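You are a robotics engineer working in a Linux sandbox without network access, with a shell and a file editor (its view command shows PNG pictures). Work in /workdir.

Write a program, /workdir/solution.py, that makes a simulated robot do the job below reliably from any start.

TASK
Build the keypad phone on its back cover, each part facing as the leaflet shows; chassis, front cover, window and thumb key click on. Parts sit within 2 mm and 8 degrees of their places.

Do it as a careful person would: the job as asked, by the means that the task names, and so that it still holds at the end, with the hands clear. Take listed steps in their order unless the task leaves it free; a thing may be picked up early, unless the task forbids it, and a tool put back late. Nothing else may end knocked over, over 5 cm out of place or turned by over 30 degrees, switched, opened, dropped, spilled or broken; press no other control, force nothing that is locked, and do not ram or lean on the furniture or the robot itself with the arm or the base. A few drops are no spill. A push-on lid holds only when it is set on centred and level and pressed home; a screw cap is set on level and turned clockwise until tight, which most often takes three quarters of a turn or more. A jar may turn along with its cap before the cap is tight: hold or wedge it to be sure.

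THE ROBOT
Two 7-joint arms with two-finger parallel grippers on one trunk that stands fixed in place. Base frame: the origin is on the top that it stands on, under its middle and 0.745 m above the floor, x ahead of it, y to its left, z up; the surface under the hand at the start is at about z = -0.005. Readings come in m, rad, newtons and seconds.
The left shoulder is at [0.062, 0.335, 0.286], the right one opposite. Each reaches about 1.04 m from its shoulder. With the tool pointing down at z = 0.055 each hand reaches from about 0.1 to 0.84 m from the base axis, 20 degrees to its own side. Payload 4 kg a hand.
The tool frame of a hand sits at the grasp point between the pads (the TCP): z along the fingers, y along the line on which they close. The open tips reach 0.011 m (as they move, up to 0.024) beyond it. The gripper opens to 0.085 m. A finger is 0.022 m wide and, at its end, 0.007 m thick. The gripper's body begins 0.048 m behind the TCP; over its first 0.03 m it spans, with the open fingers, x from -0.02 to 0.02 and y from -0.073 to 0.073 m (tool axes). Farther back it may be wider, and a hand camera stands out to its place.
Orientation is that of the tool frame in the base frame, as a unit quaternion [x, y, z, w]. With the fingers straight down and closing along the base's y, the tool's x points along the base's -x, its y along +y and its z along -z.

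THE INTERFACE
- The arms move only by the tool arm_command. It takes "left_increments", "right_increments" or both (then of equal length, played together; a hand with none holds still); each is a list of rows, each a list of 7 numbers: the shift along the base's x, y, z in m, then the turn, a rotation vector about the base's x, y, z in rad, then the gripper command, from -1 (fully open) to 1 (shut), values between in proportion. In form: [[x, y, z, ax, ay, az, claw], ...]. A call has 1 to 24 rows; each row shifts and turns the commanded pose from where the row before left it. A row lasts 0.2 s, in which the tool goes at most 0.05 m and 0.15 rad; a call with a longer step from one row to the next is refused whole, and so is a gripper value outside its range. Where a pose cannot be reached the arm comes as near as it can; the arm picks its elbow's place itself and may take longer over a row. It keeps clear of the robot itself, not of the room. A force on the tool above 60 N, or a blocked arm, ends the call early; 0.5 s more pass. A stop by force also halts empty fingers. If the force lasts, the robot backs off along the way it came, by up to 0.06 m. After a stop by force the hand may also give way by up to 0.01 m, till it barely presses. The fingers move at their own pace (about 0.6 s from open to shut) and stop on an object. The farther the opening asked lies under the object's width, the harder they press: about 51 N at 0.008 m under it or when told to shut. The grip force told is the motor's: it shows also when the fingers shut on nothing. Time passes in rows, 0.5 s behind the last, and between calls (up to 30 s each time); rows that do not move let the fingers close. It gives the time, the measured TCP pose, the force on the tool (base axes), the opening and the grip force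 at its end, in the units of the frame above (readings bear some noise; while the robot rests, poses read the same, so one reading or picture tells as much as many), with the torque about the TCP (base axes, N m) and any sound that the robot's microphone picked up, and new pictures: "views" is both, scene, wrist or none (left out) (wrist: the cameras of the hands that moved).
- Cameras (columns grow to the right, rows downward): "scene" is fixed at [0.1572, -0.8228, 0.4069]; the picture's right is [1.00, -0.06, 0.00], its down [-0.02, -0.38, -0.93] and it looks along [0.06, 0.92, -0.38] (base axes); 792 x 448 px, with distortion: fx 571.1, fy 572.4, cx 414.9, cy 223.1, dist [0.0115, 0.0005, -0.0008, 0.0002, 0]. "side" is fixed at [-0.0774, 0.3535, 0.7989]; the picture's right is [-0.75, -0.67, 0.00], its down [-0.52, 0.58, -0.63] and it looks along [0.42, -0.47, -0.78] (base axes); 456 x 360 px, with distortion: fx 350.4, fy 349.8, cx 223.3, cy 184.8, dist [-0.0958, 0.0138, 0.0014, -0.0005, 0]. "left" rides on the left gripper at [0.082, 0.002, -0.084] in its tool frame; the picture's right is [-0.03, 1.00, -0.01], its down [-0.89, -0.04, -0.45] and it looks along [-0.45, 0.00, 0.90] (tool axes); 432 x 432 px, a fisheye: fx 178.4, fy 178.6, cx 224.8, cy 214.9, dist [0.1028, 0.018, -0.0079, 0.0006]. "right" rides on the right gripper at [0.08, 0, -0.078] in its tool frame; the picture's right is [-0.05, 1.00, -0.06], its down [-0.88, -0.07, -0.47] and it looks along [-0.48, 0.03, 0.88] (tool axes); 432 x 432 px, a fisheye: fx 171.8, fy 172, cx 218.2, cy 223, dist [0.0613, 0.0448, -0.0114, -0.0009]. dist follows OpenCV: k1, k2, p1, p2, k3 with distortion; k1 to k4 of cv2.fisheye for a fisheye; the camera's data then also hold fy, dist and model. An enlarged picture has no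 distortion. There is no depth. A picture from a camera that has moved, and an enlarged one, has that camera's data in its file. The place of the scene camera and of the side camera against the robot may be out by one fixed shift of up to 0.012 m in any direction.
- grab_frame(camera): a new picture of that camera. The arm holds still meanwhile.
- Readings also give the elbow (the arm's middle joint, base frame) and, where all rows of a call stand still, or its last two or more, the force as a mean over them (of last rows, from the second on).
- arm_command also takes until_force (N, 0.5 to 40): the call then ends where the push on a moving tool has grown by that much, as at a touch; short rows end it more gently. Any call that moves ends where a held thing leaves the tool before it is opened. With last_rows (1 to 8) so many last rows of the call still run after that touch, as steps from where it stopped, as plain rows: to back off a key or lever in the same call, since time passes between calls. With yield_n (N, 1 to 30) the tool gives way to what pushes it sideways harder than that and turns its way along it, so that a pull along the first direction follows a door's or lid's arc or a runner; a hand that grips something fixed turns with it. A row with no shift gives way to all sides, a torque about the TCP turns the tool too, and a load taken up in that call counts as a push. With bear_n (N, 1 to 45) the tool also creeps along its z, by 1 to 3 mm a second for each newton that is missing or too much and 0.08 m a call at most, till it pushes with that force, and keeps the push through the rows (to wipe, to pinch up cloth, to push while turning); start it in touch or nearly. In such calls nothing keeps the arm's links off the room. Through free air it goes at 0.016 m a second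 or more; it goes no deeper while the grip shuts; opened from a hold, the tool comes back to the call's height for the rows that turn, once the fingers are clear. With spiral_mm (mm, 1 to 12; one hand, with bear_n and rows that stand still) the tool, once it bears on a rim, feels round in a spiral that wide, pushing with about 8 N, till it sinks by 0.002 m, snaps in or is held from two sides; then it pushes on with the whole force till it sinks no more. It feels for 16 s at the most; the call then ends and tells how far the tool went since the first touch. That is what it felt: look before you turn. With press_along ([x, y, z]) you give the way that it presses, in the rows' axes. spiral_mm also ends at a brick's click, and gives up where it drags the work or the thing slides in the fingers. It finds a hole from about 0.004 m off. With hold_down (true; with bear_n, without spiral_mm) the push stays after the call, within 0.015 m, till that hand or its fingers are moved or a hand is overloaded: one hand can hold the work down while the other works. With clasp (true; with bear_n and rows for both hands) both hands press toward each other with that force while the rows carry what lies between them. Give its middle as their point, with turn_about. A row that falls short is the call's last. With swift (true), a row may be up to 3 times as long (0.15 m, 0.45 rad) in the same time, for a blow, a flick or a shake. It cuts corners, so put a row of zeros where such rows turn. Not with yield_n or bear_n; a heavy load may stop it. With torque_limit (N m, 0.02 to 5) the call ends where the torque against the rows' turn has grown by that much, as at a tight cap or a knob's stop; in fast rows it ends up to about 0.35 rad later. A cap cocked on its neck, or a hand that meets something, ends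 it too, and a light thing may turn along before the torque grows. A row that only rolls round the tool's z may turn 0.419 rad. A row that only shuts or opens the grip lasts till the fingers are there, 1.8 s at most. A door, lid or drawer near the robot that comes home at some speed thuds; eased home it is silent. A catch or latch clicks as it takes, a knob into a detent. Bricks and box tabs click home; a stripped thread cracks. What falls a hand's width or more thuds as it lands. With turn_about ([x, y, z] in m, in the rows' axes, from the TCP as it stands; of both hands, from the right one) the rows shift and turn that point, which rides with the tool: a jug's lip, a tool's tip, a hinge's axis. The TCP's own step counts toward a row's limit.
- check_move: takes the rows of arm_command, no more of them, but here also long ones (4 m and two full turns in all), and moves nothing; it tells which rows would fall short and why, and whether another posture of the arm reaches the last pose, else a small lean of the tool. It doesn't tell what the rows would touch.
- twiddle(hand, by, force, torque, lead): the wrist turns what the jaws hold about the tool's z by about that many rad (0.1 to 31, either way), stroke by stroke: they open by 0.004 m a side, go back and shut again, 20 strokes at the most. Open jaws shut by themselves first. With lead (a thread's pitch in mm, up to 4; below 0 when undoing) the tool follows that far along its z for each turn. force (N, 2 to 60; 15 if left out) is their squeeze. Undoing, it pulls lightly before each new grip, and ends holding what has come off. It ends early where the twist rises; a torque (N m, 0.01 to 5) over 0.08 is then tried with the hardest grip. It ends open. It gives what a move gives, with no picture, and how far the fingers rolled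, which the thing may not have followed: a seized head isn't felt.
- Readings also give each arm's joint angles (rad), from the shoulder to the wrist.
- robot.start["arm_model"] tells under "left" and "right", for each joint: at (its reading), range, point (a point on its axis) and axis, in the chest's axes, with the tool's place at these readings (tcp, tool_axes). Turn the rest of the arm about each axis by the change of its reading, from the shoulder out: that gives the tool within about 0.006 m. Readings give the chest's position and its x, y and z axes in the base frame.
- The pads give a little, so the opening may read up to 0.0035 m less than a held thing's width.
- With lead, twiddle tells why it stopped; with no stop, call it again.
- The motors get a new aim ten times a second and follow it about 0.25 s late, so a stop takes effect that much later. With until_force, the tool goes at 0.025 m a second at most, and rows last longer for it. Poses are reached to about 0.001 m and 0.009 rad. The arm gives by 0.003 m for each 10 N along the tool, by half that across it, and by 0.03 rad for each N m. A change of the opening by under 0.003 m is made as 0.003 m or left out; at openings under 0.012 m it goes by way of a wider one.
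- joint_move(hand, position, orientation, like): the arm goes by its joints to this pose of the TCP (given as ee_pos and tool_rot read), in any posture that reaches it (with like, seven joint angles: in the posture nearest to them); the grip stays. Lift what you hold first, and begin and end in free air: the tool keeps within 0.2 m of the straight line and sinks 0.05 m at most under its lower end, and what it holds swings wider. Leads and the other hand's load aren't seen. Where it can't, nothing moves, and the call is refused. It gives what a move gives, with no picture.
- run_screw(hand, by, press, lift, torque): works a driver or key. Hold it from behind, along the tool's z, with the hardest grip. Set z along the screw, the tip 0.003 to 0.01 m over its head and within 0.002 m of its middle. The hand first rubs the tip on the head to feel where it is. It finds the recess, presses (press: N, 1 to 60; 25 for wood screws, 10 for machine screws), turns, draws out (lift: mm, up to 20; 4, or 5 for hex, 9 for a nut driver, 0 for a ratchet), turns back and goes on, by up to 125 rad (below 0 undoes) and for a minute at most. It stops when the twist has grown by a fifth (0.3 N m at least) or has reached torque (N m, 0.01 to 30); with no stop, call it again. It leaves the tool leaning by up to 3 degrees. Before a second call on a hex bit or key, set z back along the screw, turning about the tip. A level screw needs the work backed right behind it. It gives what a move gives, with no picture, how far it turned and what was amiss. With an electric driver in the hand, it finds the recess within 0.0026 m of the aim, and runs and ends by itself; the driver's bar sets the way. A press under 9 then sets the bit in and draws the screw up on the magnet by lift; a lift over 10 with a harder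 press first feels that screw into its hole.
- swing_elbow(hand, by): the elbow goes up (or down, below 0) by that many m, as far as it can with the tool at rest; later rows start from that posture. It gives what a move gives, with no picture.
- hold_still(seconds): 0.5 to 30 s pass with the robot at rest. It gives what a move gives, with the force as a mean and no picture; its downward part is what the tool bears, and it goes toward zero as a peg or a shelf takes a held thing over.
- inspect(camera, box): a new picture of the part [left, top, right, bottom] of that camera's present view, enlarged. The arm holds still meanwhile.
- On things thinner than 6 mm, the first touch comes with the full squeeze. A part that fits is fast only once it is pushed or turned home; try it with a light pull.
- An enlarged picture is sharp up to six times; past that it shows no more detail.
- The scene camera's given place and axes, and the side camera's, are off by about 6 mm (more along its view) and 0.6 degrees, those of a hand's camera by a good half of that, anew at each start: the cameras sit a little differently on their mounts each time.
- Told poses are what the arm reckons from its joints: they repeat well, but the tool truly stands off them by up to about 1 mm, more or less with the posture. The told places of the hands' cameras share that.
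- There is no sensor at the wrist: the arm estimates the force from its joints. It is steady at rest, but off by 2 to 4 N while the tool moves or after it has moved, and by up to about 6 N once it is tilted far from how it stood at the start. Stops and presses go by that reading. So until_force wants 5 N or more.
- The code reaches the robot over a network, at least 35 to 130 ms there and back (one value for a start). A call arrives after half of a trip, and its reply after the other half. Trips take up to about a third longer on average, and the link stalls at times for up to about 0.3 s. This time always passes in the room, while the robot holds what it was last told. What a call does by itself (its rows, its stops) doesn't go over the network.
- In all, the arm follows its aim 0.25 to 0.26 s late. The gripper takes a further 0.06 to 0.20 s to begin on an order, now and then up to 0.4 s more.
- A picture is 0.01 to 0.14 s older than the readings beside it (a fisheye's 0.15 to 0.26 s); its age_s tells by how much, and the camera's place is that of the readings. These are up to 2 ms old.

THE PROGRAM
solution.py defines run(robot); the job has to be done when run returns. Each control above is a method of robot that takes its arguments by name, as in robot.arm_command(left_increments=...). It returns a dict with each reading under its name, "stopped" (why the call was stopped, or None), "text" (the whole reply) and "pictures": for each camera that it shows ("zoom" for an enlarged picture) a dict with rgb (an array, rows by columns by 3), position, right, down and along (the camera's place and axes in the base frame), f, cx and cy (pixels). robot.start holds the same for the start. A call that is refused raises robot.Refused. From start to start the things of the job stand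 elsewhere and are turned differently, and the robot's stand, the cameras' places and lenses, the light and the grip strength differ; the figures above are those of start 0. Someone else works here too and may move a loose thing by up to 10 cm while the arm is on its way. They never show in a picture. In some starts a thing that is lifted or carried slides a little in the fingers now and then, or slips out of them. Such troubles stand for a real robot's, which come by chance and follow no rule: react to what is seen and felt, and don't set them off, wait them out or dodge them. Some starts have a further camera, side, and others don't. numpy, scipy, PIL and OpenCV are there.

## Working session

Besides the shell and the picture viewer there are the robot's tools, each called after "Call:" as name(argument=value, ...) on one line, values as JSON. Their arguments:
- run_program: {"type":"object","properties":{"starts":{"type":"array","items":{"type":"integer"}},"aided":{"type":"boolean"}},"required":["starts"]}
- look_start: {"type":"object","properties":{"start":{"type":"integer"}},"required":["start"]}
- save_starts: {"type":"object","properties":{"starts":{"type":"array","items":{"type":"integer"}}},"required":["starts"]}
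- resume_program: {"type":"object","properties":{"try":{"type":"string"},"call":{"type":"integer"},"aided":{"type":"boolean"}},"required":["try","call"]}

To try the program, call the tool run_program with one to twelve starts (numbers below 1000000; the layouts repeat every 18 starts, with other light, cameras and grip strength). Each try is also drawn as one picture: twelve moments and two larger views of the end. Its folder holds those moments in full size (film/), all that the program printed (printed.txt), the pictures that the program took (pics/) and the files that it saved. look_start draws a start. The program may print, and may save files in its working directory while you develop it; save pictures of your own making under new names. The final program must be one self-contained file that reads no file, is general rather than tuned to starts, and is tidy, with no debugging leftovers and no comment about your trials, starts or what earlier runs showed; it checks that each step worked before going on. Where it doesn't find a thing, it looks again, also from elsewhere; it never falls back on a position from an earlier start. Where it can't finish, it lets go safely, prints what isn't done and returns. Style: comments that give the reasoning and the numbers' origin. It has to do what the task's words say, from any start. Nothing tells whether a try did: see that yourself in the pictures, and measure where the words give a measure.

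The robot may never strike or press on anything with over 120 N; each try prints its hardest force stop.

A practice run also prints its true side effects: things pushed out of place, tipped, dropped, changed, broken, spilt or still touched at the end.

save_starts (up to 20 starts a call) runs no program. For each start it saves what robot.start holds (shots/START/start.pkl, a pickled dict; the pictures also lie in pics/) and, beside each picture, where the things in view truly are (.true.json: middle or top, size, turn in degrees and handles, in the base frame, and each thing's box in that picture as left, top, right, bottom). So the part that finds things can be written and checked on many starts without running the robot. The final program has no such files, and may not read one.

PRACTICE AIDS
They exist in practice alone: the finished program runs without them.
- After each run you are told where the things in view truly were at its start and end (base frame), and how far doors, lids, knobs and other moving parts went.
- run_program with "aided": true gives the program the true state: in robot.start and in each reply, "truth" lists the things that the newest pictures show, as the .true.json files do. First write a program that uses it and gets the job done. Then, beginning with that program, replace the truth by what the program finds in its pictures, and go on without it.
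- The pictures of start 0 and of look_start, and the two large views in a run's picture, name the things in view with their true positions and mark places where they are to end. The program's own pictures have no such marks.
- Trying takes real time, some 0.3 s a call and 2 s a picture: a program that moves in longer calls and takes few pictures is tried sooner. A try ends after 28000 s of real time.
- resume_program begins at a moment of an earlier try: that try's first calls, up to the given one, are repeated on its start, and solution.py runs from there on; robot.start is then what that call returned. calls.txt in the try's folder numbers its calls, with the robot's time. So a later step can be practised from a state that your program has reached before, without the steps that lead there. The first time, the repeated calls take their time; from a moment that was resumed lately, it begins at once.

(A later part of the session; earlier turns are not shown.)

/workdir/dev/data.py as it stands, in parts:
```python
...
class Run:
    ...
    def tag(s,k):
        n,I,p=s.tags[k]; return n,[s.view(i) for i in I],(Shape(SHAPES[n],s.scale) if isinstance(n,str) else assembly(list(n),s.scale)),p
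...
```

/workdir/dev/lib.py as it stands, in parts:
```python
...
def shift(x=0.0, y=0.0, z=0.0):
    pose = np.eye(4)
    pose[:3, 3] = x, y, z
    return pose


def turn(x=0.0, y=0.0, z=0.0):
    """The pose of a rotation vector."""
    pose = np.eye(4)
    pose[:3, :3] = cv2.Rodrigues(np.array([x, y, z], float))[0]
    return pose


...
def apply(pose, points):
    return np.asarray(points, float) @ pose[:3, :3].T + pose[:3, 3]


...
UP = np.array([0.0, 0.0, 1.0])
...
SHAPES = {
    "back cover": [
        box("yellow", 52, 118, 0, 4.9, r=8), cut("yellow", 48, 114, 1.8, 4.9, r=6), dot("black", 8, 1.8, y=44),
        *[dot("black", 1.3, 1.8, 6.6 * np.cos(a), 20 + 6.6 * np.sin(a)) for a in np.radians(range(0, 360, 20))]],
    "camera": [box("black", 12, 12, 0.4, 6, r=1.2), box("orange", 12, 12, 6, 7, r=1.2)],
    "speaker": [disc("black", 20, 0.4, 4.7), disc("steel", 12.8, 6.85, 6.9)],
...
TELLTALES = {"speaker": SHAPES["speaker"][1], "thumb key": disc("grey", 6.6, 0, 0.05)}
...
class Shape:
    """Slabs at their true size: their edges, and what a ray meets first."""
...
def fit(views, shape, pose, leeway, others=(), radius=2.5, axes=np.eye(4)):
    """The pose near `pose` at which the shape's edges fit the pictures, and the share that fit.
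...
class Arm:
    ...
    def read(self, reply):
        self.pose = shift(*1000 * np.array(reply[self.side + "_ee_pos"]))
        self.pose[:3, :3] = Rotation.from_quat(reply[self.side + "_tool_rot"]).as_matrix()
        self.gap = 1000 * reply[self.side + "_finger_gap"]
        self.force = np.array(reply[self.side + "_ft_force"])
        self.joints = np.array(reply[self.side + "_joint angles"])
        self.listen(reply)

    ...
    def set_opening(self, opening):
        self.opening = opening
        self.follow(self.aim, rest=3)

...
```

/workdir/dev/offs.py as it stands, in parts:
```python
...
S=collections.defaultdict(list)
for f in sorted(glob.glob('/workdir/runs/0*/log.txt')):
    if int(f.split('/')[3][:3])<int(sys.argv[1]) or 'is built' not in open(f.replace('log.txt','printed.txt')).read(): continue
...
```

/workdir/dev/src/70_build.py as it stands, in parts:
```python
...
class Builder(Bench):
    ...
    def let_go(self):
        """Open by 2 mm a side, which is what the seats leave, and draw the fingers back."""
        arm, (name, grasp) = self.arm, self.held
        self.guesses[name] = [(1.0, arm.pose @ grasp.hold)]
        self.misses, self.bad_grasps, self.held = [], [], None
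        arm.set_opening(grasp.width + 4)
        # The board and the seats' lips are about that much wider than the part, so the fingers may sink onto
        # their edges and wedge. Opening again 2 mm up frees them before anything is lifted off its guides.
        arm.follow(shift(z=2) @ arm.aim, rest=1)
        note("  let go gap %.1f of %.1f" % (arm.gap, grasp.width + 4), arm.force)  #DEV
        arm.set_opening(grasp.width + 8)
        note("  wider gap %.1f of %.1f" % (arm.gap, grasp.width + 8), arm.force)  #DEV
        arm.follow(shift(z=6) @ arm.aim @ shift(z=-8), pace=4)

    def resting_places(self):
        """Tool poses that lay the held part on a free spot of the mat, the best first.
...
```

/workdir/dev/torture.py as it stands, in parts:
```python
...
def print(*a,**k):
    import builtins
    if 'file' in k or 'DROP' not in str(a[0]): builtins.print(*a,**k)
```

```bash
cd /workdir; python3 dev/summ.py 052 | cut -c1-170 | head -50; for r in runs/052_*; do echo $r; grep -h "let go gap\|wider gap" $r/log.txt | awk '{ if ($1=="let") {d=$4-$6} else {d=$3-$5}; printf "%.1f ", d } END {print ""}'; done; grep -n "window" -A14 runs/052_start61/log.txt | tail -42 | cut -c1-150
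```

```text
### 052_start1038
   : gains right [1.04 1.02 0.93]
   : elbow [ 1.77 0.3 0.62 2.03 -0.22 0.88 -0.26] [ 1.77 0.3 0.62 2.03 -0.22 0.88 -0.26] [0 0 0 0 0 -0.]
   : gains left [1.1 1.02 0.89]
  camera : elbow [ 1.18 0.84 -0.5 1.46 0.46 0.95 1.58] [ 1.36 0.79 -0.17 1.47 0.16 0.9 1.8 ] [ 0.2 0.1 0 0 0.1 0 ]
  camera : grasp 9.4 aside room 4 hold [ 7.66 0 25.24] yaw,lean [134.22 30.01]
  camera : aside [194.2 95.66 20.94] 134.15157903563508 [ 1.28 0.81 0.53 2.05 -1.37 0.92 -0.51]
  camera : let go gap 16.8 of 16.2 [ 0.4 -1.4 -0.9]
  camera : wider gap 20.8 of 20.2 [ 0.4 -1.3 -0.8]
  camera : no way x 14
  camera : elbow [ 1.29 0.73 0.56 2.05 -1.28 0.95 -0.59] [ 1.09 0.69 0.27 2.04 -1.16 0.77 -0.68] [ 0.1 -0.2 -0.3 0.1 0 0 ]
  camera : elbow [ 1.01 0.8 -0.56 1.58 0.5 0.9 2.16] [ 1.16 0.74 -0.29 1.59 0.26 0.84 2.36] [-0.1 0.1 -0.1 0 -0.1 0.1]
  camera : lower [0.06 0.28 2.55] behind 4.0 [-0.8 -2.9 8.8] gap 12.0 @152
  camera : let go gap 16.3 of 16.2 [ 1. 0.7 -1.5]
  camera : wider gap 20.3 of 20.2 [ 1. 0.8 -1.5]
  speaker : elbow [ 1.72 0.71 0.54 1.74 -0.47 0.83 -0.19] [ 1.47 0.66 0.14 1.73 -0.13 0.76 -0.49] [ 0.3 0 -0.1 0 0. 0 ]
  speaker : let go gap 24.0 of 24.3 [ 0.9 -1.2 -0.3]
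  speaker : wider gap 28.0 of 28.3 [ 0.9 -1.1 -0.4]
  speaker : elbow [ 0.73 0.7 -0.71 2.02 0.72 0.69 2. ] [ 1.02 0.59 -0.28 2.03 0.29 0.56 2.41] [-0.2 -0.1 0.5 0 0 0 ]
  battery : let go gap 40.8 of 40.5 [ 0.3 1. -0.8]
  battery : wider gap 44.8 of 44.5 [ 0.3 1. -0.8]
  chassis : let go gap 57.3 of 56.7 [-0.3 0.3 -1.5]
  chassis : wider gap 61.1 of 60.7 [-0.3 0.3 -1.5]
  earpiece : elbow [ 1.22 0.54 0.53 2.09 -0.46 0.62 0.41] [ 1.13 0.52 0.41 2.08 -0.36 0.6 0.3 ] [ 0.1 0.1 -0.1 0.1 0.1 0 ]
  earpiece : elbow [ 0.59 0.78 -0.53 1.78 0.42 0.88 2.57] [ 0.79 0.72 -0.21 1.79 0.14 0.82 2.83] [-0.1 0.1 0.3 0 0 0 ]
  earpiece : let go gap 18.4 of 18.2 [ 0 -0.8 -0.3]
  earpiece : wider gap 22.4 of 22.2 [ 0.3 -0.7 -1. ]
  buzzer : elbow [ 1.35 0.56 0.58 2.08 -0.52 0.65 0.36] [ 1.26 0.53 0.46 2.08 -0.41 0.61 0.25] [ 0 0. 0 0. 0 -0.]
  buzzer : let go gap 16.0 of 16.2 [ 1.4 1.2 -0.8]
  buzzer : wider gap 20.0 of 20.2 [ 1.4 1.5 -0.6]
  buzzer : elbow [ 1.8 0.76 0.89 1.96 -0.82 0.83 -1.27] [ 1.35 0.61 0.19 1.94 -0.19 0.61 -1.86] [ 0.1 -0.3 -0.4 -0.1 0.2 -0.1]
  buzzer : elbow [ 0.67 0.87 -1.07 1.87 0.93 0.99 1.74] [ 1.11 0.6 -0.3 1.89 0.27 0.69 2.33] [-0.1 0.2 0.1 0.1 -0.1 0 ]
  board : elbow [ 1.18 0.41 0.55 2.36 -0.47 0.47 0.53] [ 1. 0.39 0.31 2.35 -0.27 0.43 0.3 ] [-0.2 0.4 0.2 0 0 0 ]
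  board : lower [0.09 0.1 1.83] behind 5.1 [-1.2 -4.2 11.2] gap 44.5 @409
  board : let go gap 49.3 of 48.6 [0.6 0.9 0.3]
  board : wider gap 53.1 of 52.6 [0.6 0.8 0.3]
  board : elbow [ 0.86 0.6 -0.54 2.12 0.56 0.56 2.09] [ 0.98 0.57 -0.38 2.12 0.39 0.52 2.26] [ 0.5 -0.5 0.1 -0.3 0.2 0 ]
  keypad : let go gap 44.8 of 44.5 [ 0.6 -0.3 -0.7]
  keypad : wider gap 48.8 of 48.5 [ 0.7 -0.3 -0.8]
  screen : elbow [ 1.1 0.66 0.52 2.05 -0.36 0.84 0.47] [ 1.03 0.64 0.42 2.05 -0.29 0.83 0.39] [0 -0.6 -0.5 0 0 0 ]
  screen : !! None stopped in row 3 (right hand): the held thing left the tool; the commanded pose is now the measured on
  front cover : let go gap 57.3 of 56.7 [ 1.3 -0.2 -2.1]
  front cover : wider gap 61.1 of 60.7 [ 1.2 -0.2 -2.2]
  front cover : elbow [ 0.7 0.57 -0.52 2.03 0.45 0.65 2.39] [ 0.81 0.54 -0.35 2.04 0.31 0.62 2.53] [ 0.1 0.1 0 0 0 0 ]
  window : elbow [ 1.17 0.79 1.3 2.24 -1.01 0.95 -1.59] [ 0.69 0.47 0.5 2.22 -0.43 0.54 -2.23] [ 0.2 -0.1 -0.1 0.1 0.1 -0.1]
  window : let go gap 44.8 of 44.1 [ 2. 0 -0.9]
  window : wider gap 48.8 of 48.1 [ 2. 0 -0.9]
  window : elbow [ 0.53 0.9 -1.11 2.03 1.05 0.94 1.67] [ 0.99 0.59 -0.33 2.05 0.35 0.56 2.33] [ 0.2 0.1 -0.1 -0.1 0 0 ]
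  thumb key : elbow [ 1.63 0.89 1.17 1.9 -0.95 1.06 -1.89] [ 1.07 0.6 0.21 1.88 -0.18 0.68 -2.6 ] [ 0.4 -0.2 0.3 0.3 0 0. ]
  thumb key : there 0.04 [-0.2 0.2 0 0 0 0 ] #85
runs/052_start1038
0.6 0.6 0.1 0.1 -0.3 -0.3 0.3 0.3 0.6 0.4 0.2 0.2 -0.2 -0.2 0.7 0.5 0.3 0.3 0.6 0.4 0.7 0.7 0.2 0.2 
runs/052_start1039
0.3 0.2 -0.2 -0.3 -0.2 0.0 0.1 0.1 0.3 0.2 -0.5 -0.6 0.7 0.6 0.2 0.1 0.3 0.3 -0.1 -0.2 0.2 0.1 0.3 0.3 0.4 0.6 0.7 0.6 0.2 0.1 
runs/052_start58
0.3 0.3 -0.5 -0.5 0.0 0.0 0.4 0.4 0.2 0.2 -0.1 -0.1 0.4 0.4 0.2 0.2 0.4 0.4 0.6 0.6 -0.2 -0.2 
runs/052_start61
0.3 0.3 -0.4 -0.4 0.2 0.1 0.2 0.2 0.0 -0.1 -0.1 -0.2 0.6 0.5 0.3 0.3 0.2 0.2 0.3 0.2 -0.1 -0.1 
202: look window [ 282.53 -205.      4.32] 0.64 [ 282.7 -205.5    7.2    0.1   -0.    99.3] #76
203-   elbow [ 1.2   0.34  0.56  2.45 -0.43  0.44 -0.17] [ 1.2   0.34  0.56  2.45 -0.43  0.44 -0.17] [ 0.   0.  -0.1  0.   0.  -0.1]
204- grasp 0.6 seat room 4 hold [ 4.   -0.   21.37] yaw,lean [9.25 0.08]
205-   servo 2 [-0.   -0.68  0.  ] [-0.  0.  0.] [ 0.02 -0.68 -0.31] [ 0.27  0.48 -0.29  2.44  0.52  0.27  2.27]
206-   servo 3 [-0.    0.62  0.  ] [-0.  0.  0.] [-0.18  0.82 -0.31] [ 0.27  0.48 -0.29  2.44  0.52  0.27  2.26]
207-  there 0.81 [-0.1  0.4 -0.  -0.  -0.  -0. ] #78
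208-  grip 37.6 of 37.3 [ 0.2  0.7 -0.2 -0.2 -0.1  0.2] [ 1.6 -1.1  2.1] @538
209-   !! None stopped in row 8 (right hand): the held thing left the tool; the commanded pose is now the measured one [ 301.1 -103.3   51.6] [ 1.5 -1
210:TROUBLE window stopped in row 8 (right hand): the held thing left the tool; the commanded pose is now the measured one @542
211:== window t=716 @542
212: look window [ 297.37 -104.14    4.32] 0.50 [ 294.  -130.8    0.4   -0.     0.     6.3] #79
213: look window [ 294.   -130.79    1.51] 0.70 [ 293.3 -132.2    3.9    9.2   10.2   95.9] #80
214- grasp 0.0 seat room 4 hold [ 0.    0.   21.37] yaw,lean [ 6.25 12.15]
215-  there 0.81 [-0.2  0.2  0.1  0.   0.  -0.1] #82
216-  grip 37.6 of 37.3 [ 0.1 -0.3  0.3 -0.3  0.  -0.1] [-0.3 -0.7  0.8] @561
217-  held 0.46 [-0.3 -0.  -0.1  0.   0.2 -0. ] slid 0.34 4.5 [ -1.    0.   -2.2   0.  -10.5  -0. ]
218-  phone 0.59 [ 0.2  0.3 -0.   0.   0.   0. ] #84
219-  held 0.49 [-0.  0. -0.  0.  0. -0.] slid 0.35 4.4 [ -0.7   0.   -2.2   0.  -10.6  -0. ]
220-  lower [-0.17  0.1   2.61] behind 3.9 [-2.4  0.6  9.9] gap 37.6 @572
221-  lower end [-0.17  0.1   2.71] [-1.5  2.   4.3] @573
222-  let go gap 41.6 of 41.3 [ 0.6  0.5 -0.4]
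223-  wider gap 45.5 of 45.3 [ 0.5  0.5 -0.4]
224-  look phone 0.60 [-1.  -0.8 -0.1 -0.2  0.  -0.9] #86
225:   off window 0.52 [ 0.  -0.6  2.3  0.2  0.2 -0.3] [0.74 2.38]
226-   !! snap None [317.4  35.7  45.9] [ 0.2 -4.2 21.8]
227-  press [ 0.55  0.94 -0.43] [-1.4 -3.4 19.7] True
228-  look phone 0.61 [ 0.2 -0.2  0.1 -0.1  0.1  0.3] #87
229:   off window 0.42 [ 0.2 -0.3  1.3  1.  -1.6 -1.2] [0.96 2.14]
230-== thumb key t=798 @598
231- look thumb key [ 360.59 -105.38    4.32] 0.54 [ 363.9 -104.3   -0.2    0.     0.     0. ] #88
232- telltale 0.22 0.19
233- grasp 0.0 seat room 4 hold [ 0.   -0.   24.38] yaw,lean [0.   0.01]
234-  there 0.71 [ 0.2  0.1  0.   0.  -0.  -0. ] #90
235-  grip 11.7 of 11.7 [-0.2 -0.1 -0.2 -0.1 -0.3  0.1] [ 2.  -0.5  0.8] @610
236-  held 0.43 [-0.4 -0.  -0.2 -0.  -0.  -0. ] slid 0.23 8.0 [ 4.6 -0.   3.8  0.  17.9 -0. ]
237-  phone 0.63 [ 0.4  0.   0.1 -0.1  0.  -0.2] #92
238-  held 0.46 [-0.  0. -0.  0. -0.  0.] slid 0.24 8.1 [ 5.2  0.1  4.1 -0.  17.   0. ]
239-   !! snap None [282.   30.6  44.4] [ 0.1 -1.4  9.9]
240-  lower [-0.09 -0.24 -0.85] behind 3.7 [ 0.1 -1.4  9.9] gap 11.7 @623
241-  lower end [-0.19 -0.44 -0.95] [ 0.6 -0.2  4.2] @624
242-  let go gap 15.6 of 15.7 [1.5 0.2 1.6]
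243-  wider gap 19.6 of 19.7 [1.5 0.2 1.6]
```

```bash
cd /workdir && sed -i 's/^\(\s*\)note("  let go gap.*#DEV$//; s/^\(\s*\)note("  wider gap.*#DEV$//' dev/src/70_build.py && python3 - <<'EOF'
import re,glob
p='/workdir/dev/src/70_build.py'; s=open(p).read()
s=s.replace("rest=1)\n\n        arm.set_opening(grasp.width + 8)\n\n","rest=1)\n        arm.set_opening(grasp.width + 8)\n"); open(p,'w').write(s)
import collections
S=collections.defaultdict(list)
for f in sorted(glob.glob('/workdir/runs/0*/log.txt')):
    if int(f.split('/')[-2][:3])<23: continue
    name=None
    for l in open(f):
        if l.startswith('== '): name=l[3:].split(' t=')[0]
        if l.startswith(' telltale'): S[name].append(float(l.split()[2]))
for n,v in S.items(): print(n,sorted(v))
EOF
sed -n '/def let_go/,/def resting_places/p' dev/src/70_build.py; grep -n "thumb key" -A6 runs/052_start1038/log.txt | sed -n '8,40p' | cut -c1-130
```

```text
    def let_go(self):
        """Open by 2 mm a side, which is what the seats leave, and draw the fingers back."""
        arm, (name, grasp) = self.arm, self.held
        self.guesses[name] = [(1.0, arm.pose @ grasp.hold)]
        self.misses, self.bad_grasps, self.held = [], [], None
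        arm.set_opening(grasp.width + 4)
        # The board and the seats' lips are about that much wider than the part, so the fingers may sink onto
        # their edges and wedge. Opening again 2 mm up frees them before anything is lifted off its guides.
        arm.follow(shift(z=2) @ arm.aim, rest=1)
        arm.set_opening(grasp.width + 8)
        arm.follow(shift(z=6) @ arm.aim @ shift(z=-8), pace=4)

    def resting_places(self):
--
239:== thumb key t=917 @627
240: look thumb key [364.92 -32.44  -0.47] 0.65 [366.7 -35.1  -5.3   0.   -0.    0. ] #83
241- telltale 0.14 0.04
242-   elbow [ 1.63  0.89  1.17  1.9  -0.95  1.06 -1.89] [ 1.07  0.6   0.21  1.88 -0.18  0.68 -2.6 ] [ 0.4 -0.2  0.3  0.3  0.   0.
243- grasp 0.2 seat room 4 hold [ 0.   0.  24.4] yaw,lean [0.   0.01]
244-  there 0.04 [-0.2  0.2 -0.  -0.  -0.  -0. ] #85
245:TROUBLE thumb key it has been moved @641
246:== thumb key t=935 @641
247-   elbow [ 0.11  0.93 -1.06  1.89  1.01  0.97  1.48] [ 0.63  0.63 -0.19  1.91  0.19  0.61  2.2 ] [ 0.5 -0.2 -0.1  0.  -0.   0.
248: look thumb key [116.59 207.76  -0.47] 0.13 [116.1 208.1  -2.3  -0.   -0.    0. ] #86
249-mat [-106.08 -293.1   129.04  269.29]
250:  spot thumb key 0.58 [ 350. -131.] 0.43 [385. -71.] 0.43 [117. 208.]
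251-   elbow [ 1.13  0.73  0.98  2.01 -0.82  0.86 -2.05] [ 0.77  0.56  0.41  2.   -0.36  0.65 -2.5 ] [-0.  -0.1 -0.8 -0.2 -0.1  0.
252: look thumb key [ 350.01 -130.67   -0.47] 0.49 [ 350.7 -133.4   -4.4    0.    -0.    -0. ] #87
253- telltale 0.10 0.02
254- grasp 0.1 seat room 4 hold [-0.   0.  24.4] yaw,lean [59.99  0.01]
255-  there 0.78 [-0.4 -0.5 -0.  -0.   0.   0. ] #89
256-  grip 12.5 of 12.6 [-0.3 -0.1  0.3  0.3  0.1 -0.1] [1.3 0.9 0.4] @691
257-  held 0.48 [ 0.3  0.1  0.1  0.  -0.  -0. ] slid 0.27 10.1 [  8.2  -0.1   3.2   0.  -17.2   0. ]
258-  phone 0.83 [ 0.5 -0.   0.   0.   0.  -0.2] #91
--
267:   off thumb key 0.65 [-0.2  0.1 -0.8  0.2 -0.1  0. ] [ 0.19 -0.75]
268-== end t=1041 @719Traceback (most recent call last):
  File "<stdin>", line 11, in <module>
IndexError: list index out of range
```

```bash
cd /workdir && python3 - <<'EOF'
import re,glob,collections
S=collections.defaultdict(list)
for f in sorted(glob.glob('/workdir/runs/0*/log.txt')):
    if int(f.split('/')[-2][:3])<23: continue
    name=None
    for l in open(f):
        if l.startswith('== '): name=l[3:].split(' t=')[0]
        if l.startswith(' telltale') and len(l.split())>2: S[name].append(float(l.split()[2]))
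for n,v in S.items(): print(n,sorted(v))
EOF
python3 dev/final.py solution.py && cp solution.py dev/final_053.py && cp -r dev/src dev/src_053
```

```text
speaker [0.05, 0.55, 0.59, 0.61, 0.68, 0.73, 0.75, 0.77, 0.78, 0.79, 0.79, 0.79, 0.8, 0.82, 0.82, 0.84, 0.85, 0.85, 0.85, 0.85, 0.85, 0.85, 0.85, 0.86, 0.87, 0.87, 0.87, 0.87, 0.87, 0.87, 0.88, 0.88, 0.88, 0.88, 0.89, 0.89, 0.89, 0.89, 0.91, 0.91, 0.91, 0.92, 0.92, 0.92, 0.93, 0.93]
thumb key [0.02, 0.02, 0.02, 0.03, 0.03, 0.04, 0.04, 0.04, 0.04, 0.04, 0.04, 0.04, 0.04, 0.04, 0.05, 0.05, 0.05, 0.06, 0.06, 0.06, 0.06, 0.09, 0.12, 0.13, 0.13, 0.14, 0.14, 0.15, 0.15, 0.15, 0.15, 0.16, 0.16, 0.16, 0.16, 0.17, 0.17, 0.17, 0.17, 0.18, 0.18, 0.19, 0.19]
once ['run']
undefined set()
attr never read set()
1894 lines
```

```bash
cd /workdir && ls -d runs/022*; cat > dev/_t.py <<'EOF'
from data import *
R=Run(glob.glob('/workdir/runs/022*')[0].split('/')[-1])
for k in range(8,13):
    try: name,V,sh,pose=R.tag(k)
    except Exception as e: print(k,e); continue
    if name!='thumb key' or len(V)<2: continue
    shape=Shape(SHAPES[name],R.scale); steepest=np.eye(3)[0]
    ways=[pose, pose @ shift(z=shape.body.z0 + shape.body.z1) @ turn(*np.pi * steepest)]
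    t=Shape([TELLTALES[name]],R.scale); ways.sort(key=lambda way: apply(way, t.height * UP)[2])
    print(k,[fit(V,t,w,[.7]*3+[.01]*3,radius=1.5)[1] for w in ways])
EOF
dev/py dev/_t.py
```

```text
runs/022_start23
8 [0.19275560907927503, 0.1757106518835251]
10 [0.2558458359409394, 0.2742924335091376]
11 [0.25074644363965626, 0.4701505529325531]
12 list index out of range
```

Call:
run_program(starts=[1044,1045,1046,1047,1048,1049,1050,1051,1052,1053,1054,1055])

```text
start 1044: the program ran to its end; ended at 842 s after 651 calls; force stops 0; side effects: none; picture: runs/053_start1044/film.png
truly, at the start (base frame, m): phone battery middle [0.357, 0.039, 0.01], turned -106.0 degrees; loudspeaker middle [0.342, 0.109, 0.009], turned -95.0 degrees; camera module middle [0.346, 0.167, 0.009], turned -94.0 degrees; buzzer motor middle [0.29, -0.174, 0.002], turned -114.0 degrees; earpiece middle [0.304, -0.143, 0.002], turned -92.0 degrees; main board middle [0.205, -0.177, 0.008], turned -84.0 degrees; screen module middle [0.159, -0.251, 0.008], turned -90.0 degrees; keypad middle [0.257, -0.247, 0.011], turned -81.0 degrees; chassis middle [0.23, 0.051, 0.006], turned -109.0 degrees; front cover middle [0.248, 0.179, 0.004], turned -137.0 degrees; screen window middle [0.159, -0.323, 0.007], turned -104.0 degrees; thumb key middle [0.261, -0.306, 0.001], turned -5.0 degrees; keypad phone leaflet middle [0.478, -0.148, 0.12], turned -94.0 degrees; back cover middle [0.24, -0.067, 0.002], turned -94.0 degrees
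truly, at the end (base frame, m): phone battery middle [0.215, -0.066, 0.004], turned -94.0 degrees; loudspeaker middle [0.26, -0.069, 0.004], turned -101.0 degrees; camera module middle [0.285, -0.071, 0.004], turned -94.0 degrees; buzzer motor middle [0.289, -0.058, 0.014], turned -33.0 degrees; earpiece middle [0.287, -0.081, 0.014], turned -94.0 degrees; main board middle [0.231, -0.067, 0.014], turned -94.0 degrees; screen module middle [0.255, -0.069, 0.016], turned -94.0 degrees; keypad middle [0.206, -0.066, 0.019], turned -94.0 degrees; chassis middle [0.24, -0.068, 0.011], turned -94.0 degrees; front cover middle [0.24, -0.068, 0.017], turned -94.0 degrees; screen window middle [0.255, -0.069, 0.022], turned -93.0 degrees; thumb key middle [0.217, -0.067, 0.023], turned -9.0 degrees
earpiece: it is not in its seat
The phone is built.

start 1045: the program ran to its end; ended at 839 s after 634 calls; force stops 0; side effects: none; picture: runs/053_start1045/film.png
truly, at the start (base frame, m): phone battery middle [0.358, 0.182, 0.008], turned -93.0 degrees; loudspeaker middle [0.342, 0.231, 0.001], turned -89.0 degrees; camera module middle [0.359, 0.309, 0.008], turned -90.0 degrees; buzzer motor middle [0.362, 0.013, 0.0], turned -105.0 degrees; earpiece middle [0.344, -0.135, 0.0], turned -79.0 degrees; main board middle [0.247, -0.048, 0.007], turned -96.0 degrees; screen module middle [0.218, -0.129, 0.006], turned -78.0 degrees; keypad middle [0.29, -0.119, 0.009], turned -90.0 degrees; chassis middle [0.237, 0.315, 0.004], turned 100.0 degrees; front cover middle [0.249, 0.183, 0.003], turned -72.0 degrees; screen window middle [0.216, -0.191, 0.006], turned -90.0 degrees; thumb key middle [0.342, -0.167, 0.0], turned -76.0 degrees;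 keypad phone leaflet middle [0.523, -0.023, 0.117], turned -92.0 degrees; back cover middle [0.271, 0.069, 0.001], turned -90.0 degrees; green round plug middle [0.28, 0.512, -0.001], turned -180.0 degrees
truly, at the end (base frame, m): phone battery middle [0.246, 0.069, 0.003], turned -90.0 degrees; loudspeaker middle [0.291, 0.069, 0.003], turned -104.0 degrees; camera module middle [0.316, 0.069, 0.003], turned -90.0 degrees; main board middle [0.262, 0.069, 0.012], turned -90.0 degrees; screen module middle [0.286, 0.069, 0.015], turned -90.0 degrees; keypad middle [0.238, 0.068, 0.017], turned -90.0 degrees; chassis middle [0.271, 0.069, 0.009], turned -90.0 degrees; front cover middle [0.271, 0.069, 0.015], turned -89.0 degrees; screen window middle [0.286, 0.069, 0.021], turned -90.0 degrees; thumb key middle [0.249, 0.069, 0.022], turned -76.0 degrees
board: stopped in row 1 (right hand): the held thing left the tool; the commanded pose is now the measured one
keypad: stopped in row 10 (right hand): the held thing left the tool; the commanded pose is now the measured one
The phone is built.

start 1046: the program ran to its end; ended at 816 s after 655 calls; force stops 0; side effects: none; picture: runs/053_start1046/film.png
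truly, at the start (base frame, m): phone battery middle [0.322, 0.18, 0.003], turned -111.0 degrees; loudspeaker middle [0.379, 0.153, 0.003], turned -97.0 degrees; camera module middle [0.388, 0.23, 0.01], turned -96.0 degrees; buzzer motor middle [0.355, -0.092, 0.009], turned -96.0 degrees; earpiece middle [0.35, -0.145, 0.009], turned -96.0 degrees; main board middle [0.249, -0.093, 0.009], turned -98.0 degrees; screen module middle [0.203, -0.157, 0.008], turned -118.0 degrees; keypad middle [0.289, -0.18, 0.011], turned -93.0 degrees; chassis middle [0.254, 0.319, 0.004], turned 127.0 degrees; front cover middle [0.294, 0.095, 0.005], turned -108.0 degrees; screen window middle [0.211, -0.227, 0.007], turned -101.0 degrees; thumb key middle [0.256, -0.215, 0.002], turned -24.0 degrees; keypad phone leaflet middle [0.521, -0.13, 0.125], turned -95.0 degrees; back cover middle [0.281, 0.013, 0.003], turned -96.0 degrees; green round plug middle [0.338, 0.452, 0.001], turned 174.0 degrees
truly, at the end (base frame, m): phone battery middle [0.257, 0.016, 0.005], turned -96.0 degrees; loudspeaker middle [0.3, 0.01, 0.005], turned -164.0 degrees; earpiece middle [0.325, -0.001, 0.014], turned -96.0 degrees; main board middle [0.272, 0.013, 0.014], turned -96.0 degrees; screen module middle [0.295, 0.01, 0.016], turned -96.0 degrees; keypad middle [0.249, 0.016, 0.018], turned -96.0 degrees; chassis middle [0.281, 0.013, 0.011], turned -96.0 degrees; front cover middle [0.281, 0.012, 0.016], turned -96.0 degrees; screen window middle [0.295, 0.011, 0.022], turned -96.0 degrees; thumb key middle [0.26, 0.015, 0.023], turned -29.0 degrees
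screen: stopped in row 12 (left hand): the held thing left the tool; the commanded pose is now the measured one
The phone is built.

start 1047: the program ran to its end; ended at 922 s after 708 calls; force stops 0; side effects: none; picture: runs/053_start1047/film.png
truly, at the start (base frame, m): phone battery middle [0.329, 0.052, 0.013], turned -92.0 degrees; loudspeaker middle [0.322, 0.14, 0.006], turned -100.0 degrees; camera module middle [0.309, -0.259, 0.013], turned -93.0 degrees; buzzer motor middle [0.314, -0.15, 0.013], turned -93.0 degrees; earpiece middle [0.312, -0.205, 0.013], turned -93.0 degrees; main board middle [0.2, -0.146, 0.012], turned -95.0 degrees; screen module middle [0.166, -0.242, 0.011], turned -92.0 degrees; keypad middle [0.241, -0.231, 0.014], turned -93.0 degrees; chassis middle [0.204, 0.112, 0.009], turned -114.0 degrees; front cover middle [0.205, 0.221, 0.008], turned 41.0 degrees; screen window middle [0.162, -0.306, 0.011], turned -103.0 degrees; thumb key middle [0.331, 0.183, 0.012], turned -93.0 degrees; keypad phone leaflet middle [0.52, -0.02, 0.13], turned -95.0 degrees; back cover middle [0.232, -0.046, 0.006], turned -93.0 degrees; blue small plug middle [0.224, 0.346, 0.003], turned 170.0 degrees; green round plug middle [0.266, 0.395, 0.004], turned 177.0 degrees
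truly, at the end (base frame, m): phone battery middle [0.208, -0.045, 0.008], turned -93.0 degrees; loudspeaker middle [0.252, -0.047, 0.008], turned -36.0 degrees; camera module middle [0.276, -0.048, 0.008], turned -93.0 degrees; buzzer motor middle [0.279, -0.036, 0.018], turned -9.0 degrees; earpiece middle [0.278, -0.058, 0.018], turned -93.0 degrees; main board middle [0.223, -0.046, 0.017], turned -93.0 degrees; screen module middle [0.247, -0.047, 0.02], turned -93.0 degrees; keypad middle [0.199, -0.044, 0.022], turned -93.0 degrees; chassis middle [0.232, -0.046, 0.014], turned -93.0 degrees; front cover middle [0.232, -0.046, 0.02], turned -93.0 degrees; screen window middle [0.247, -0.047, 0.026], turned -93.0 degrees; thumb key middle [0.211, -0.045, 0.027], turned -96.0 degrees
battery: stopped in row 2 (left hand): the held thing left the tool; the commanded pose is now the measured one
chassis: it is not in its seat
The phone is built.

start 1048: the program ran to its end; ended at 740 s after 589 calls; force stops 0; side effects: none; picture: runs/053_start1048/film.png
truly, at the start (base frame, m): phone battery middle [0.389, 0.164, 0.01], turned -92.0 degrees; loudspeaker middle [0.353, 0.236, 0.003], turned -72.0 degrees; camera module middle [0.37, 0.291, 0.01], turned -84.0 degrees; buzzer motor middle [0.395, -0.058, 0.002], turned -105.0 degrees; earpiece middle [0.393, -0.121, 0.002], turned -100.0 degrees; main board middle [0.287, -0.067, 0.009], turned -76.0 degrees; screen module middle [0.258, -0.157, 0.009], turned -74.0 degrees; keypad middle [0.342, -0.153, 0.011], turned -84.0 degrees; chassis middle [0.24, 0.312, 0.006], turned -104.0 degrees; front cover middle [0.257, 0.176, 0.005], turned 97.0 degrees; screen window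 middle [0.272, -0.241, 0.008], turned -89.0 degrees; thumb key middle [0.37, -0.214, 0.002], turned 46.0 degrees; keypad phone leaflet middle [0.548, 0.035, 0.121], turned -87.0 degrees; back cover middle [0.304, 0.038, 0.003], turned -84.0 degrees; blue small plug middle [0.229, 0.423, -0.001], turned 162.0 degrees; green round plug middle [0.271, 0.479, 0.0], turned -174.0 degrees
truly, at the end (base frame, m): phone battery middle [0.277, 0.035, 0.005], turned -85.0 degrees; loudspeaker middle [0.324, 0.04, 0.005], turned -66.0 degrees; camera module middle [0.349, 0.043, 0.005], turned -85.0 degrees; buzzer motor middle [0.351, 0.055, 0.015], turned 172.0 degrees; earpiece middle [0.353, 0.032, 0.015], turned -85.0 degrees; main board middle [0.294, 0.037, 0.014], turned -85.0 degrees; screen module middle [0.318, 0.04, 0.017], turned -85.0 degrees; keypad middle [0.268, 0.035, 0.02], turned -85.0 degrees; chassis middle [0.303, 0.038, 0.011], turned -85.0 degrees; front cover middle [0.303, 0.038, 0.017], turned -85.0 degrees; screen window middle [0.319, 0.039, 0.023], turned -84.0 degrees; thumb key middle [0.28, 0.036, 0.024], turned 51.0 degrees
The phone is built.

start 1049: the program ran to its end; ended at 779 s after 621 calls; force stops 0; side effects: none; picture: runs/053_start1049/film.png
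truly, at the start (base frame, m): phone battery middle [0.356, 0.125, 0.01], turned -92.0 degrees; loudspeaker middle [0.358, 0.195, 0.01], turned -92.0 degrees; camera module middle [0.36, 0.255, 0.01], turned -92.0 degrees; buzzer motor middle [0.302, -0.084, 0.002], turned -95.0 degrees; earpiece middle [0.323, -0.134, 0.002], turned -110.0 degrees; main board middle [0.225, -0.075, 0.009], turned -99.0 degrees; screen module middle [0.187, -0.161, 0.008], turned -95.0 degrees; keypad middle [0.276, -0.164, 0.011], turned -92.0 degrees; chassis middle [0.238, 0.245, 0.006], turned 60.0 degrees; front cover middle [0.252, 0.122, 0.005], turned -69.0 degrees; screen window middle [0.188, -0.227, 0.008], turned -94.0 degrees; thumb key middle [0.322, -0.196, 0.002], turned 14.0 degrees; keypad phone leaflet middle [0.523, -0.091, 0.124], turned -90.0 degrees; back cover middle [0.264, 0.022, 0.003], turned -92.0 degrees; green round plug middle [0.291, 0.464, 0.001], turned 178.0 degrees
truly, at the end (base frame, m): phone battery middle [0.239, 0.023, 0.005], turned -92.0 degrees; loudspeaker middle [0.285, 0.022, 0.005], turned -101.0 degrees; buzzer motor middle [0.312, 0.034, 0.014], turned 170.0 degrees; earpiece middle [0.311, 0.012, 0.014], turned -92.0 degrees; main board middle [0.256, 0.023, 0.014], turned -92.0 degrees; screen module middle [0.28, 0.022, 0.016], turned -92.0 degrees; keypad middle [0.232, 0.023, 0.019], turned -92.0 degrees; chassis middle [0.265, 0.023, 0.011], turned -92.0 degrees; front cover middle [0.265, 0.022, 0.017], turned -92.0 degrees; screen window middle [0.28, 0.022, 0.022], turned -92.0 degrees; thumb key middle [0.244, 0.023, 0.023], turned 10.0 degrees
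thumb key: it has been moved
The phone is built.

start 1050: the program ran to its end; ended at 833 s after 640 calls; force stops 0; side effects: none; picture: runs/053_start1050/film.png
truly, at the start (base frame, m): phone battery middle [0.388, 0.146, 0.01], turned -92.0 degrees; loudspeaker middle [0.397, 0.23, 0.002], turned -91.0 degrees; camera module middle [0.392, 0.276, 0.009], turned -92.0 degrees; buzzer motor middle [0.37, -0.051, 0.001], turned -68.0 degrees; earpiece middle [0.369, -0.118, 0.001], turned -122.0 degrees; main board middle [0.264, -0.092, 0.008], turned -98.0 degrees; screen module middle [0.229, -0.166, 0.008], turned -99.0 degrees; keypad middle [0.3, -0.166, 0.011], turned -92.0 degrees; chassis middle [0.279, 0.17, 0.005], turned -91.0 degrees; front cover middle [0.301, 0.249, 0.004], turned -93.0 degrees; screen window middle [0.23, -0.24, 0.007], turned -107.0 degrees; thumb key middle [0.336, -0.115, 0.001], turned 70.0 degrees; keypad phone leaflet middle [0.581, 0.047, 0.124], turned -90.0 degrees; back cover middle [0.289, 0.031, 0.002], turned -92.0 degrees; green round plug middle [0.32, 0.472, 0.0], turned 178.0 degrees; blue small plug middle [0.25, 0.513, -0.002], turned -154.0 degrees
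truly, at the end (base frame, m): phone battery middle [0.263, 0.032, 0.004], turned -93.0 degrees; loudspeaker middle [0.31, 0.029, 0.004], turned -151.0 degrees; camera module middle [0.335, 0.028, 0.004], turned -93.0 degrees; buzzer motor middle [0.34, 0.041, 0.014], turned 20.0 degrees; earpiece middle [0.338, 0.018, 0.014], turned -93.0 degrees; main board middle [0.28, 0.031, 0.014], turned -93.0 degrees; screen module middle [0.305, 0.03, 0.016], turned -93.0 degrees; keypad middle [0.254, 0.032, 0.019], turned -93.0 degrees; chassis middle [0.289, 0.031, 0.011], turned -93.0 degrees; front cover middle [0.289, 0.031, 0.017], turned -93.0 degrees; screen window middle [0.305, 0.03, 0.023], turned -93.0 degrees; thumb key middle [0.266, 0.031, 0.024], turned 67.0 degrees
chassis: the fingers closed to 52.8 mm instead of 55.1
screen: stopped in row 11 (left hand): the held thing left the tool; the commanded pose is now the measured one
The phone is built.

start 1051: the program ran to its end; ended at 790 s after 623 calls; force stops 0; side effects: none; picture: runs/053_start1051/film.png
truly, at the start (base frame, m): phone battery middle [0.374, 0.14, 0.01], turned -84.0 degrees; loudspeaker middle [0.336, 0.187, 0.003], turned -86.0 degrees; camera module middle [0.367, 0.201, 0.01], turned -93.0 degrees; buzzer motor middle [0.394, -0.052, 0.009], turned -84.0 degrees; earpiece middle [0.4, -0.103, 0.009], turned -84.0 degrees; main board middle [0.305, -0.063, 0.009], turned -77.0 degrees; screen module middle [0.269, -0.146, 0.008], turned -84.0 degrees; keypad middle [0.34, -0.181, 0.004], turned -89.0 degrees; chassis middle [0.276, 0.105, 0.006], turned -75.0 degrees; front cover middle [0.266, 0.257, 0.005], turned 152.0 degrees; screen window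 middle [0.283, -0.206, 0.007], turned -81.0 degrees; thumb key middle [0.364, -0.105, 0.002], turned -151.0 degrees; keypad phone leaflet middle [0.542, 0.07, 0.125], turned -85.0 degrees; back cover middle [0.302, 0.033, 0.003], turned -84.0 degrees
truly, at the end (base frame, m): phone battery middle [0.279, 0.03, 0.005], turned -84.0 degrees; loudspeaker middle [0.321, 0.034, 0.005], turned -81.0 degrees; camera module middle [0.343, 0.037, 0.005], turned -84.0 degrees; buzzer motor middle [0.345, 0.049, 0.014], turned -167.0 degrees; earpiece middle [0.347, 0.029, 0.014], turned -85.0 degrees; main board middle [0.294, 0.031, 0.013], turned -84.0 degrees; screen module middle [0.316, 0.034, 0.016], turned -84.0 degrees; keypad middle [0.271, 0.029, 0.018], turned -84.0 degrees; chassis middle [0.302, 0.033, 0.011], turned -84.0 degrees; front cover middle [0.302, 0.032, 0.016], turned -84.0 degrees; screen window middle [0.316, 0.034, 0.021], turned -83.0 degrees; thumb key middle [0.282, 0.03, 0.022], turned -145.0 degrees
front cover: stopped in row 11 (right hand): the held thing left the tool; the commanded pose is now the measured one
The phone is built.

start 1052: the program ran to its end; ended at 806 s after 617 calls; force stops 0; side effects: none; picture: runs/053_start1052/film.png
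truly, at the start (base frame, m): phone battery middle [0.447, 0.085, 0.006], turned -88.0 degrees; loudspeaker middle [0.426, 0.162, 0.003], turned -77.0 degrees; camera module middle [0.443, 0.215, 0.006], turned -95.0 degrees; buzzer motor middle [0.397, -0.091, -0.002], turned -87.0 degrees; earpiece middle [0.378, -0.162, -0.002], turned -66.0 degrees; main board middle [0.286, -0.149, 0.005], turned -87.0 degrees; screen module middle [0.254, -0.217, 0.004], turned -95.0 degrees; keypad middle [0.33, -0.223, 0.007], turned -85.0 degrees; chassis middle [0.328, 0.103, 0.002], turned -91.0 degrees; front cover middle [0.287, 0.233, 0.001], turned -44.0 degrees; screen window middle [0.246, -0.306, 0.004], turned -94.0 degrees; thumb key middle [0.402, -0.259, 0.005], turned -95.0 degrees; keypad phone leaflet middle [0.616, -0.085, 0.122], turned -94.0 degrees; back cover middle [0.328, -0.027, -0.001], turned -95.0 degrees; green round plug middle [0.379, 0.412, -0.004], turned 175.0 degrees; blue small plug middle [0.331, 0.395, -0.005], turned -175.0 degrees
truly, at the end (base frame, m): phone battery middle [0.302, -0.026, 0.001], turned -95.0 degrees; loudspeaker middle [0.349, -0.029, 0.001], turned -35.0 degrees; camera module middle [0.375, -0.032, 0.001], turned -95.0 degrees; buzzer motor middle [0.379, -0.018, 0.011], turned 0.0 degrees; earpiece middle [0.377, -0.041, 0.011], turned -94.0 degrees; main board middle [0.318, -0.027, 0.01], turned -94.0 degrees; screen module middle [0.344, -0.029, 0.013], turned -95.0 degrees; keypad middle [0.292, -0.025, 0.016], turned -94.0 degrees; chassis middle [0.328, -0.028, 0.007], turned -94.0 degrees; front cover middle [0.328, -0.028, 0.014], turned -94.0 degrees; screen window middle [0.344, -0.029, 0.019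], turned -94.0 degrees; thumb key middle [0.305, -0.026, 0.02], turned -105.0 degrees
The phone is built.

start 1053: the program ran to its end; ended at 3292 s after 1869 calls; force stops 1, the hardest at 70 N; side effects: none; picture: runs/053_start1053/film.png
truly, at the start (base frame, m): phone battery middle [0.417, 0.017, 0.013], turned -78.0 degrees; loudspeaker middle [0.362, 0.13, 0.005], turned -66.0 degrees; camera module middle [0.4, 0.143, 0.013], turned -87.0 degrees; buzzer motor middle [0.374, -0.234, 0.005], turned -84.0 degrees; earpiece middle [0.41, -0.21, 0.006], turned -52.0 degrees; main board middle [0.303, -0.214, 0.012], turned -86.0 degrees; screen module middle [0.28, -0.292, 0.011], turned -92.0 degrees; keypad middle [0.359, -0.284, 0.014], turned -87.0 degrees; chassis middle [0.301, 0.06, 0.009], turned -94.0 degrees; front cover middle [0.284, 0.248, 0.003], turned -80.0 degrees; screen window middle [0.273, -0.365, 0.01], turned -90.0 degrees; thumb key middle [0.406, -0.301, 0.004], turned 107.0 degrees; keypad phone leaflet middle [0.57, -0.104, 0.121], turned -85.0 degrees; back cover middle [0.325, -0.1, 0.006], turned -87.0 degrees; green round plug middle [0.311, 0.342, 0.003], turned -177.0 degrees; blue small plug middle [0.261, 0.361, 0.002], turned 128.0 degrees
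truly, at the end (base frame, m): phone battery middle [0.299, -0.101, 0.008], turned -89.0 degrees; loudspeaker middle [0.345, -0.1, 0.007], turned -64.0 degrees; camera module middle [0.369, -0.099, 0.008], turned -89.0 degrees; buzzer motor middle [0.372, -0.086, 0.017], turned -170.0 degrees; earpiece middle [0.372, -0.108, 0.017], turned -88.0 degrees; main board middle [0.316, -0.101, 0.017], turned -88.0 degrees; screen module middle [0.34, -0.101, 0.019], turned -88.0 degrees; keypad middle [0.291, -0.102, 0.022], turned -89.0 degrees; chassis middle [0.325, -0.1, 0.014], turned -88.0 degrees; front cover middle [0.325, -0.1, 0.02], turned -88.0 degrees; screen window middle [0.34, -0.1, 0.025], turned -88.0 degrees; thumb key middle [0.303, -0.102, 0.026], turned 126.0 degrees
earpiece: the right arm finds no way to grip it
earpiece: it has been moved
earpiece: stopped in row 22 (left hand): the force on the tool passed its limit at 70 N (the readings are from after the stop); the commanded pose is now the measured one
earpiece: it has been moved
earpiece: the left arm finds no way to look from
earpiece: the fingers closed to 0.0 mm instead of 6.1
earpiece: it has been moved
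earpiece: the fingers closed to 2.9 mm instead of 6.1
The phone is built.

start 1054: the program ran to its end; ended at 856 s after 643 calls; force stops 0; side effects: none; picture: runs/053_start1054/film.png
truly, at the start (base frame, m): phone battery middle [0.325, 0.071, 0.01], turned -98.0 degrees; loudspeaker middle [0.266, 0.12, 0.002], turned -71.0 degrees; camera module middle [0.351, 0.198, 0.009], turned -96.0 degrees; buzzer motor middle [0.321, -0.134, 0.009], turned -95.0 degrees; earpiece middle [0.316, -0.189, 0.009], turned -95.0 degrees; main board middle [0.2, -0.138, 0.009], turned -88.0 degrees; screen module middle [0.314, -0.248, 0.008], turned -79.0 degrees; keypad middle [0.25, -0.258, 0.004], turned -83.0 degrees; chassis middle [0.209, 0.078, 0.006], turned -112.0 degrees; front cover middle [0.234, 0.222, 0.004], turned 47.0 degrees; screen window middle [0.177, -0.275, 0.007], turned -103.0 degrees; thumb key middle [0.164, -0.211, 0.008], turned -93.0 degrees; keypad phone leaflet middle [0.509, -0.134, 0.118], turned -88.0 degrees; back cover middle [0.242, -0.028, 0.003], turned -95.0 degrees; green round plug middle [0.29, 0.413, 0.001], turned 175.0 degrees
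truly, at the end (base frame, m): phone battery middle [0.218, -0.025, 0.005], turned -95.0 degrees; loudspeaker middle [0.262, -0.03, 0.004], turned -77.0 degrees; camera module middle [0.285, -0.032, 0.005], turned -95.0 degrees; buzzer motor middle [0.289, -0.019, 0.014], turned 145.0 degrees; earpiece middle [0.287, -0.041, 0.014], turned -95.0 degrees; main board middle [0.233, -0.028, 0.014], turned -95.0 degrees; screen module middle [0.257, -0.03, 0.016], turned -95.0 degrees; keypad middle [0.21, -0.026, 0.019], turned -95.0 degrees; chassis middle [0.242, -0.028, 0.011], turned -95.0 degrees; front cover middle [0.242, -0.028, 0.016], turned -95.0 degrees; screen window middle [0.257, -0.029, 0.022], turned -95.0 degrees; thumb key middle [0.221, -0.027, 0.023], turned -98.0 degrees
The phone is built.

start 1055: the program ran to its end; ended at 767 s after 602 calls; force stops 0; side effects: none; picture: runs/053_start1055/film.png
truly, at the start (base frame, m): phone battery middle [0.423, 0.14, 0.007], turned -94.0 degrees; loudspeaker middle [0.423, 0.238, -0.001], turned -82.0 degrees; camera module middle [0.431, 0.275, 0.006], turned -95.0 degrees; buzzer motor middle [0.345, -0.031, -0.002], turned -94.0 degrees; earpiece middle [0.373, -0.058, -0.002], turned -85.0 degrees; main board middle [0.299, -0.08, 0.005], turned -95.0 degrees; screen module middle [0.244, -0.234, 0.005], turned -74.0 degrees; keypad middle [0.317, -0.167, 0.007], turned -82.0 degrees; chassis middle [0.312, 0.156, 0.002], turned -94.0 degrees; front cover middle [0.337, 0.267, 0.001], turned -106.0 degrees; screen window middle [0.24, -0.151, 0.004], turned -103.0 degrees; thumb key middle [0.37, -0.181, -0.002], turned -127.0 degrees; keypad phone leaflet middle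 [0.56, -0.034, 0.122], turned -99.0 degrees; back cover middle [0.318, 0.038, -0.001], turned -95.0 degrees; green round plug middle [0.368, 0.478, -0.003], turned 175.0 degrees
truly, at the end (base frame, m): phone battery middle [0.293, 0.041, 0.001], turned -95.0 degrees; loudspeaker middle [0.339, 0.037, 0.001], turned -27.0 degrees; camera module middle [0.364, 0.034, 0.001], turned -95.0 degrees; buzzer motor middle [0.368, 0.048, 0.011], turned -12.0 degrees; earpiece middle [0.366, 0.025, 0.011], turned -95.0 degrees; main board middle [0.309, 0.04, 0.011], turned -95.0 degrees; screen module middle [0.334, 0.037, 0.013], turned -95.0 degrees; keypad middle [0.284, 0.042, 0.016], turned -95.0 degrees; chassis middle [0.318, 0.039, 0.008], turned -95.0 degrees; front cover middle [0.318, 0.039, 0.014], turned -95.0 degrees; screen window middle [0.334, 0.037, 0.019], turned -95.0 degrees; thumb key middle [0.296, 0.041, 0.02], turned -132.0 degrees
The phone is built.
```

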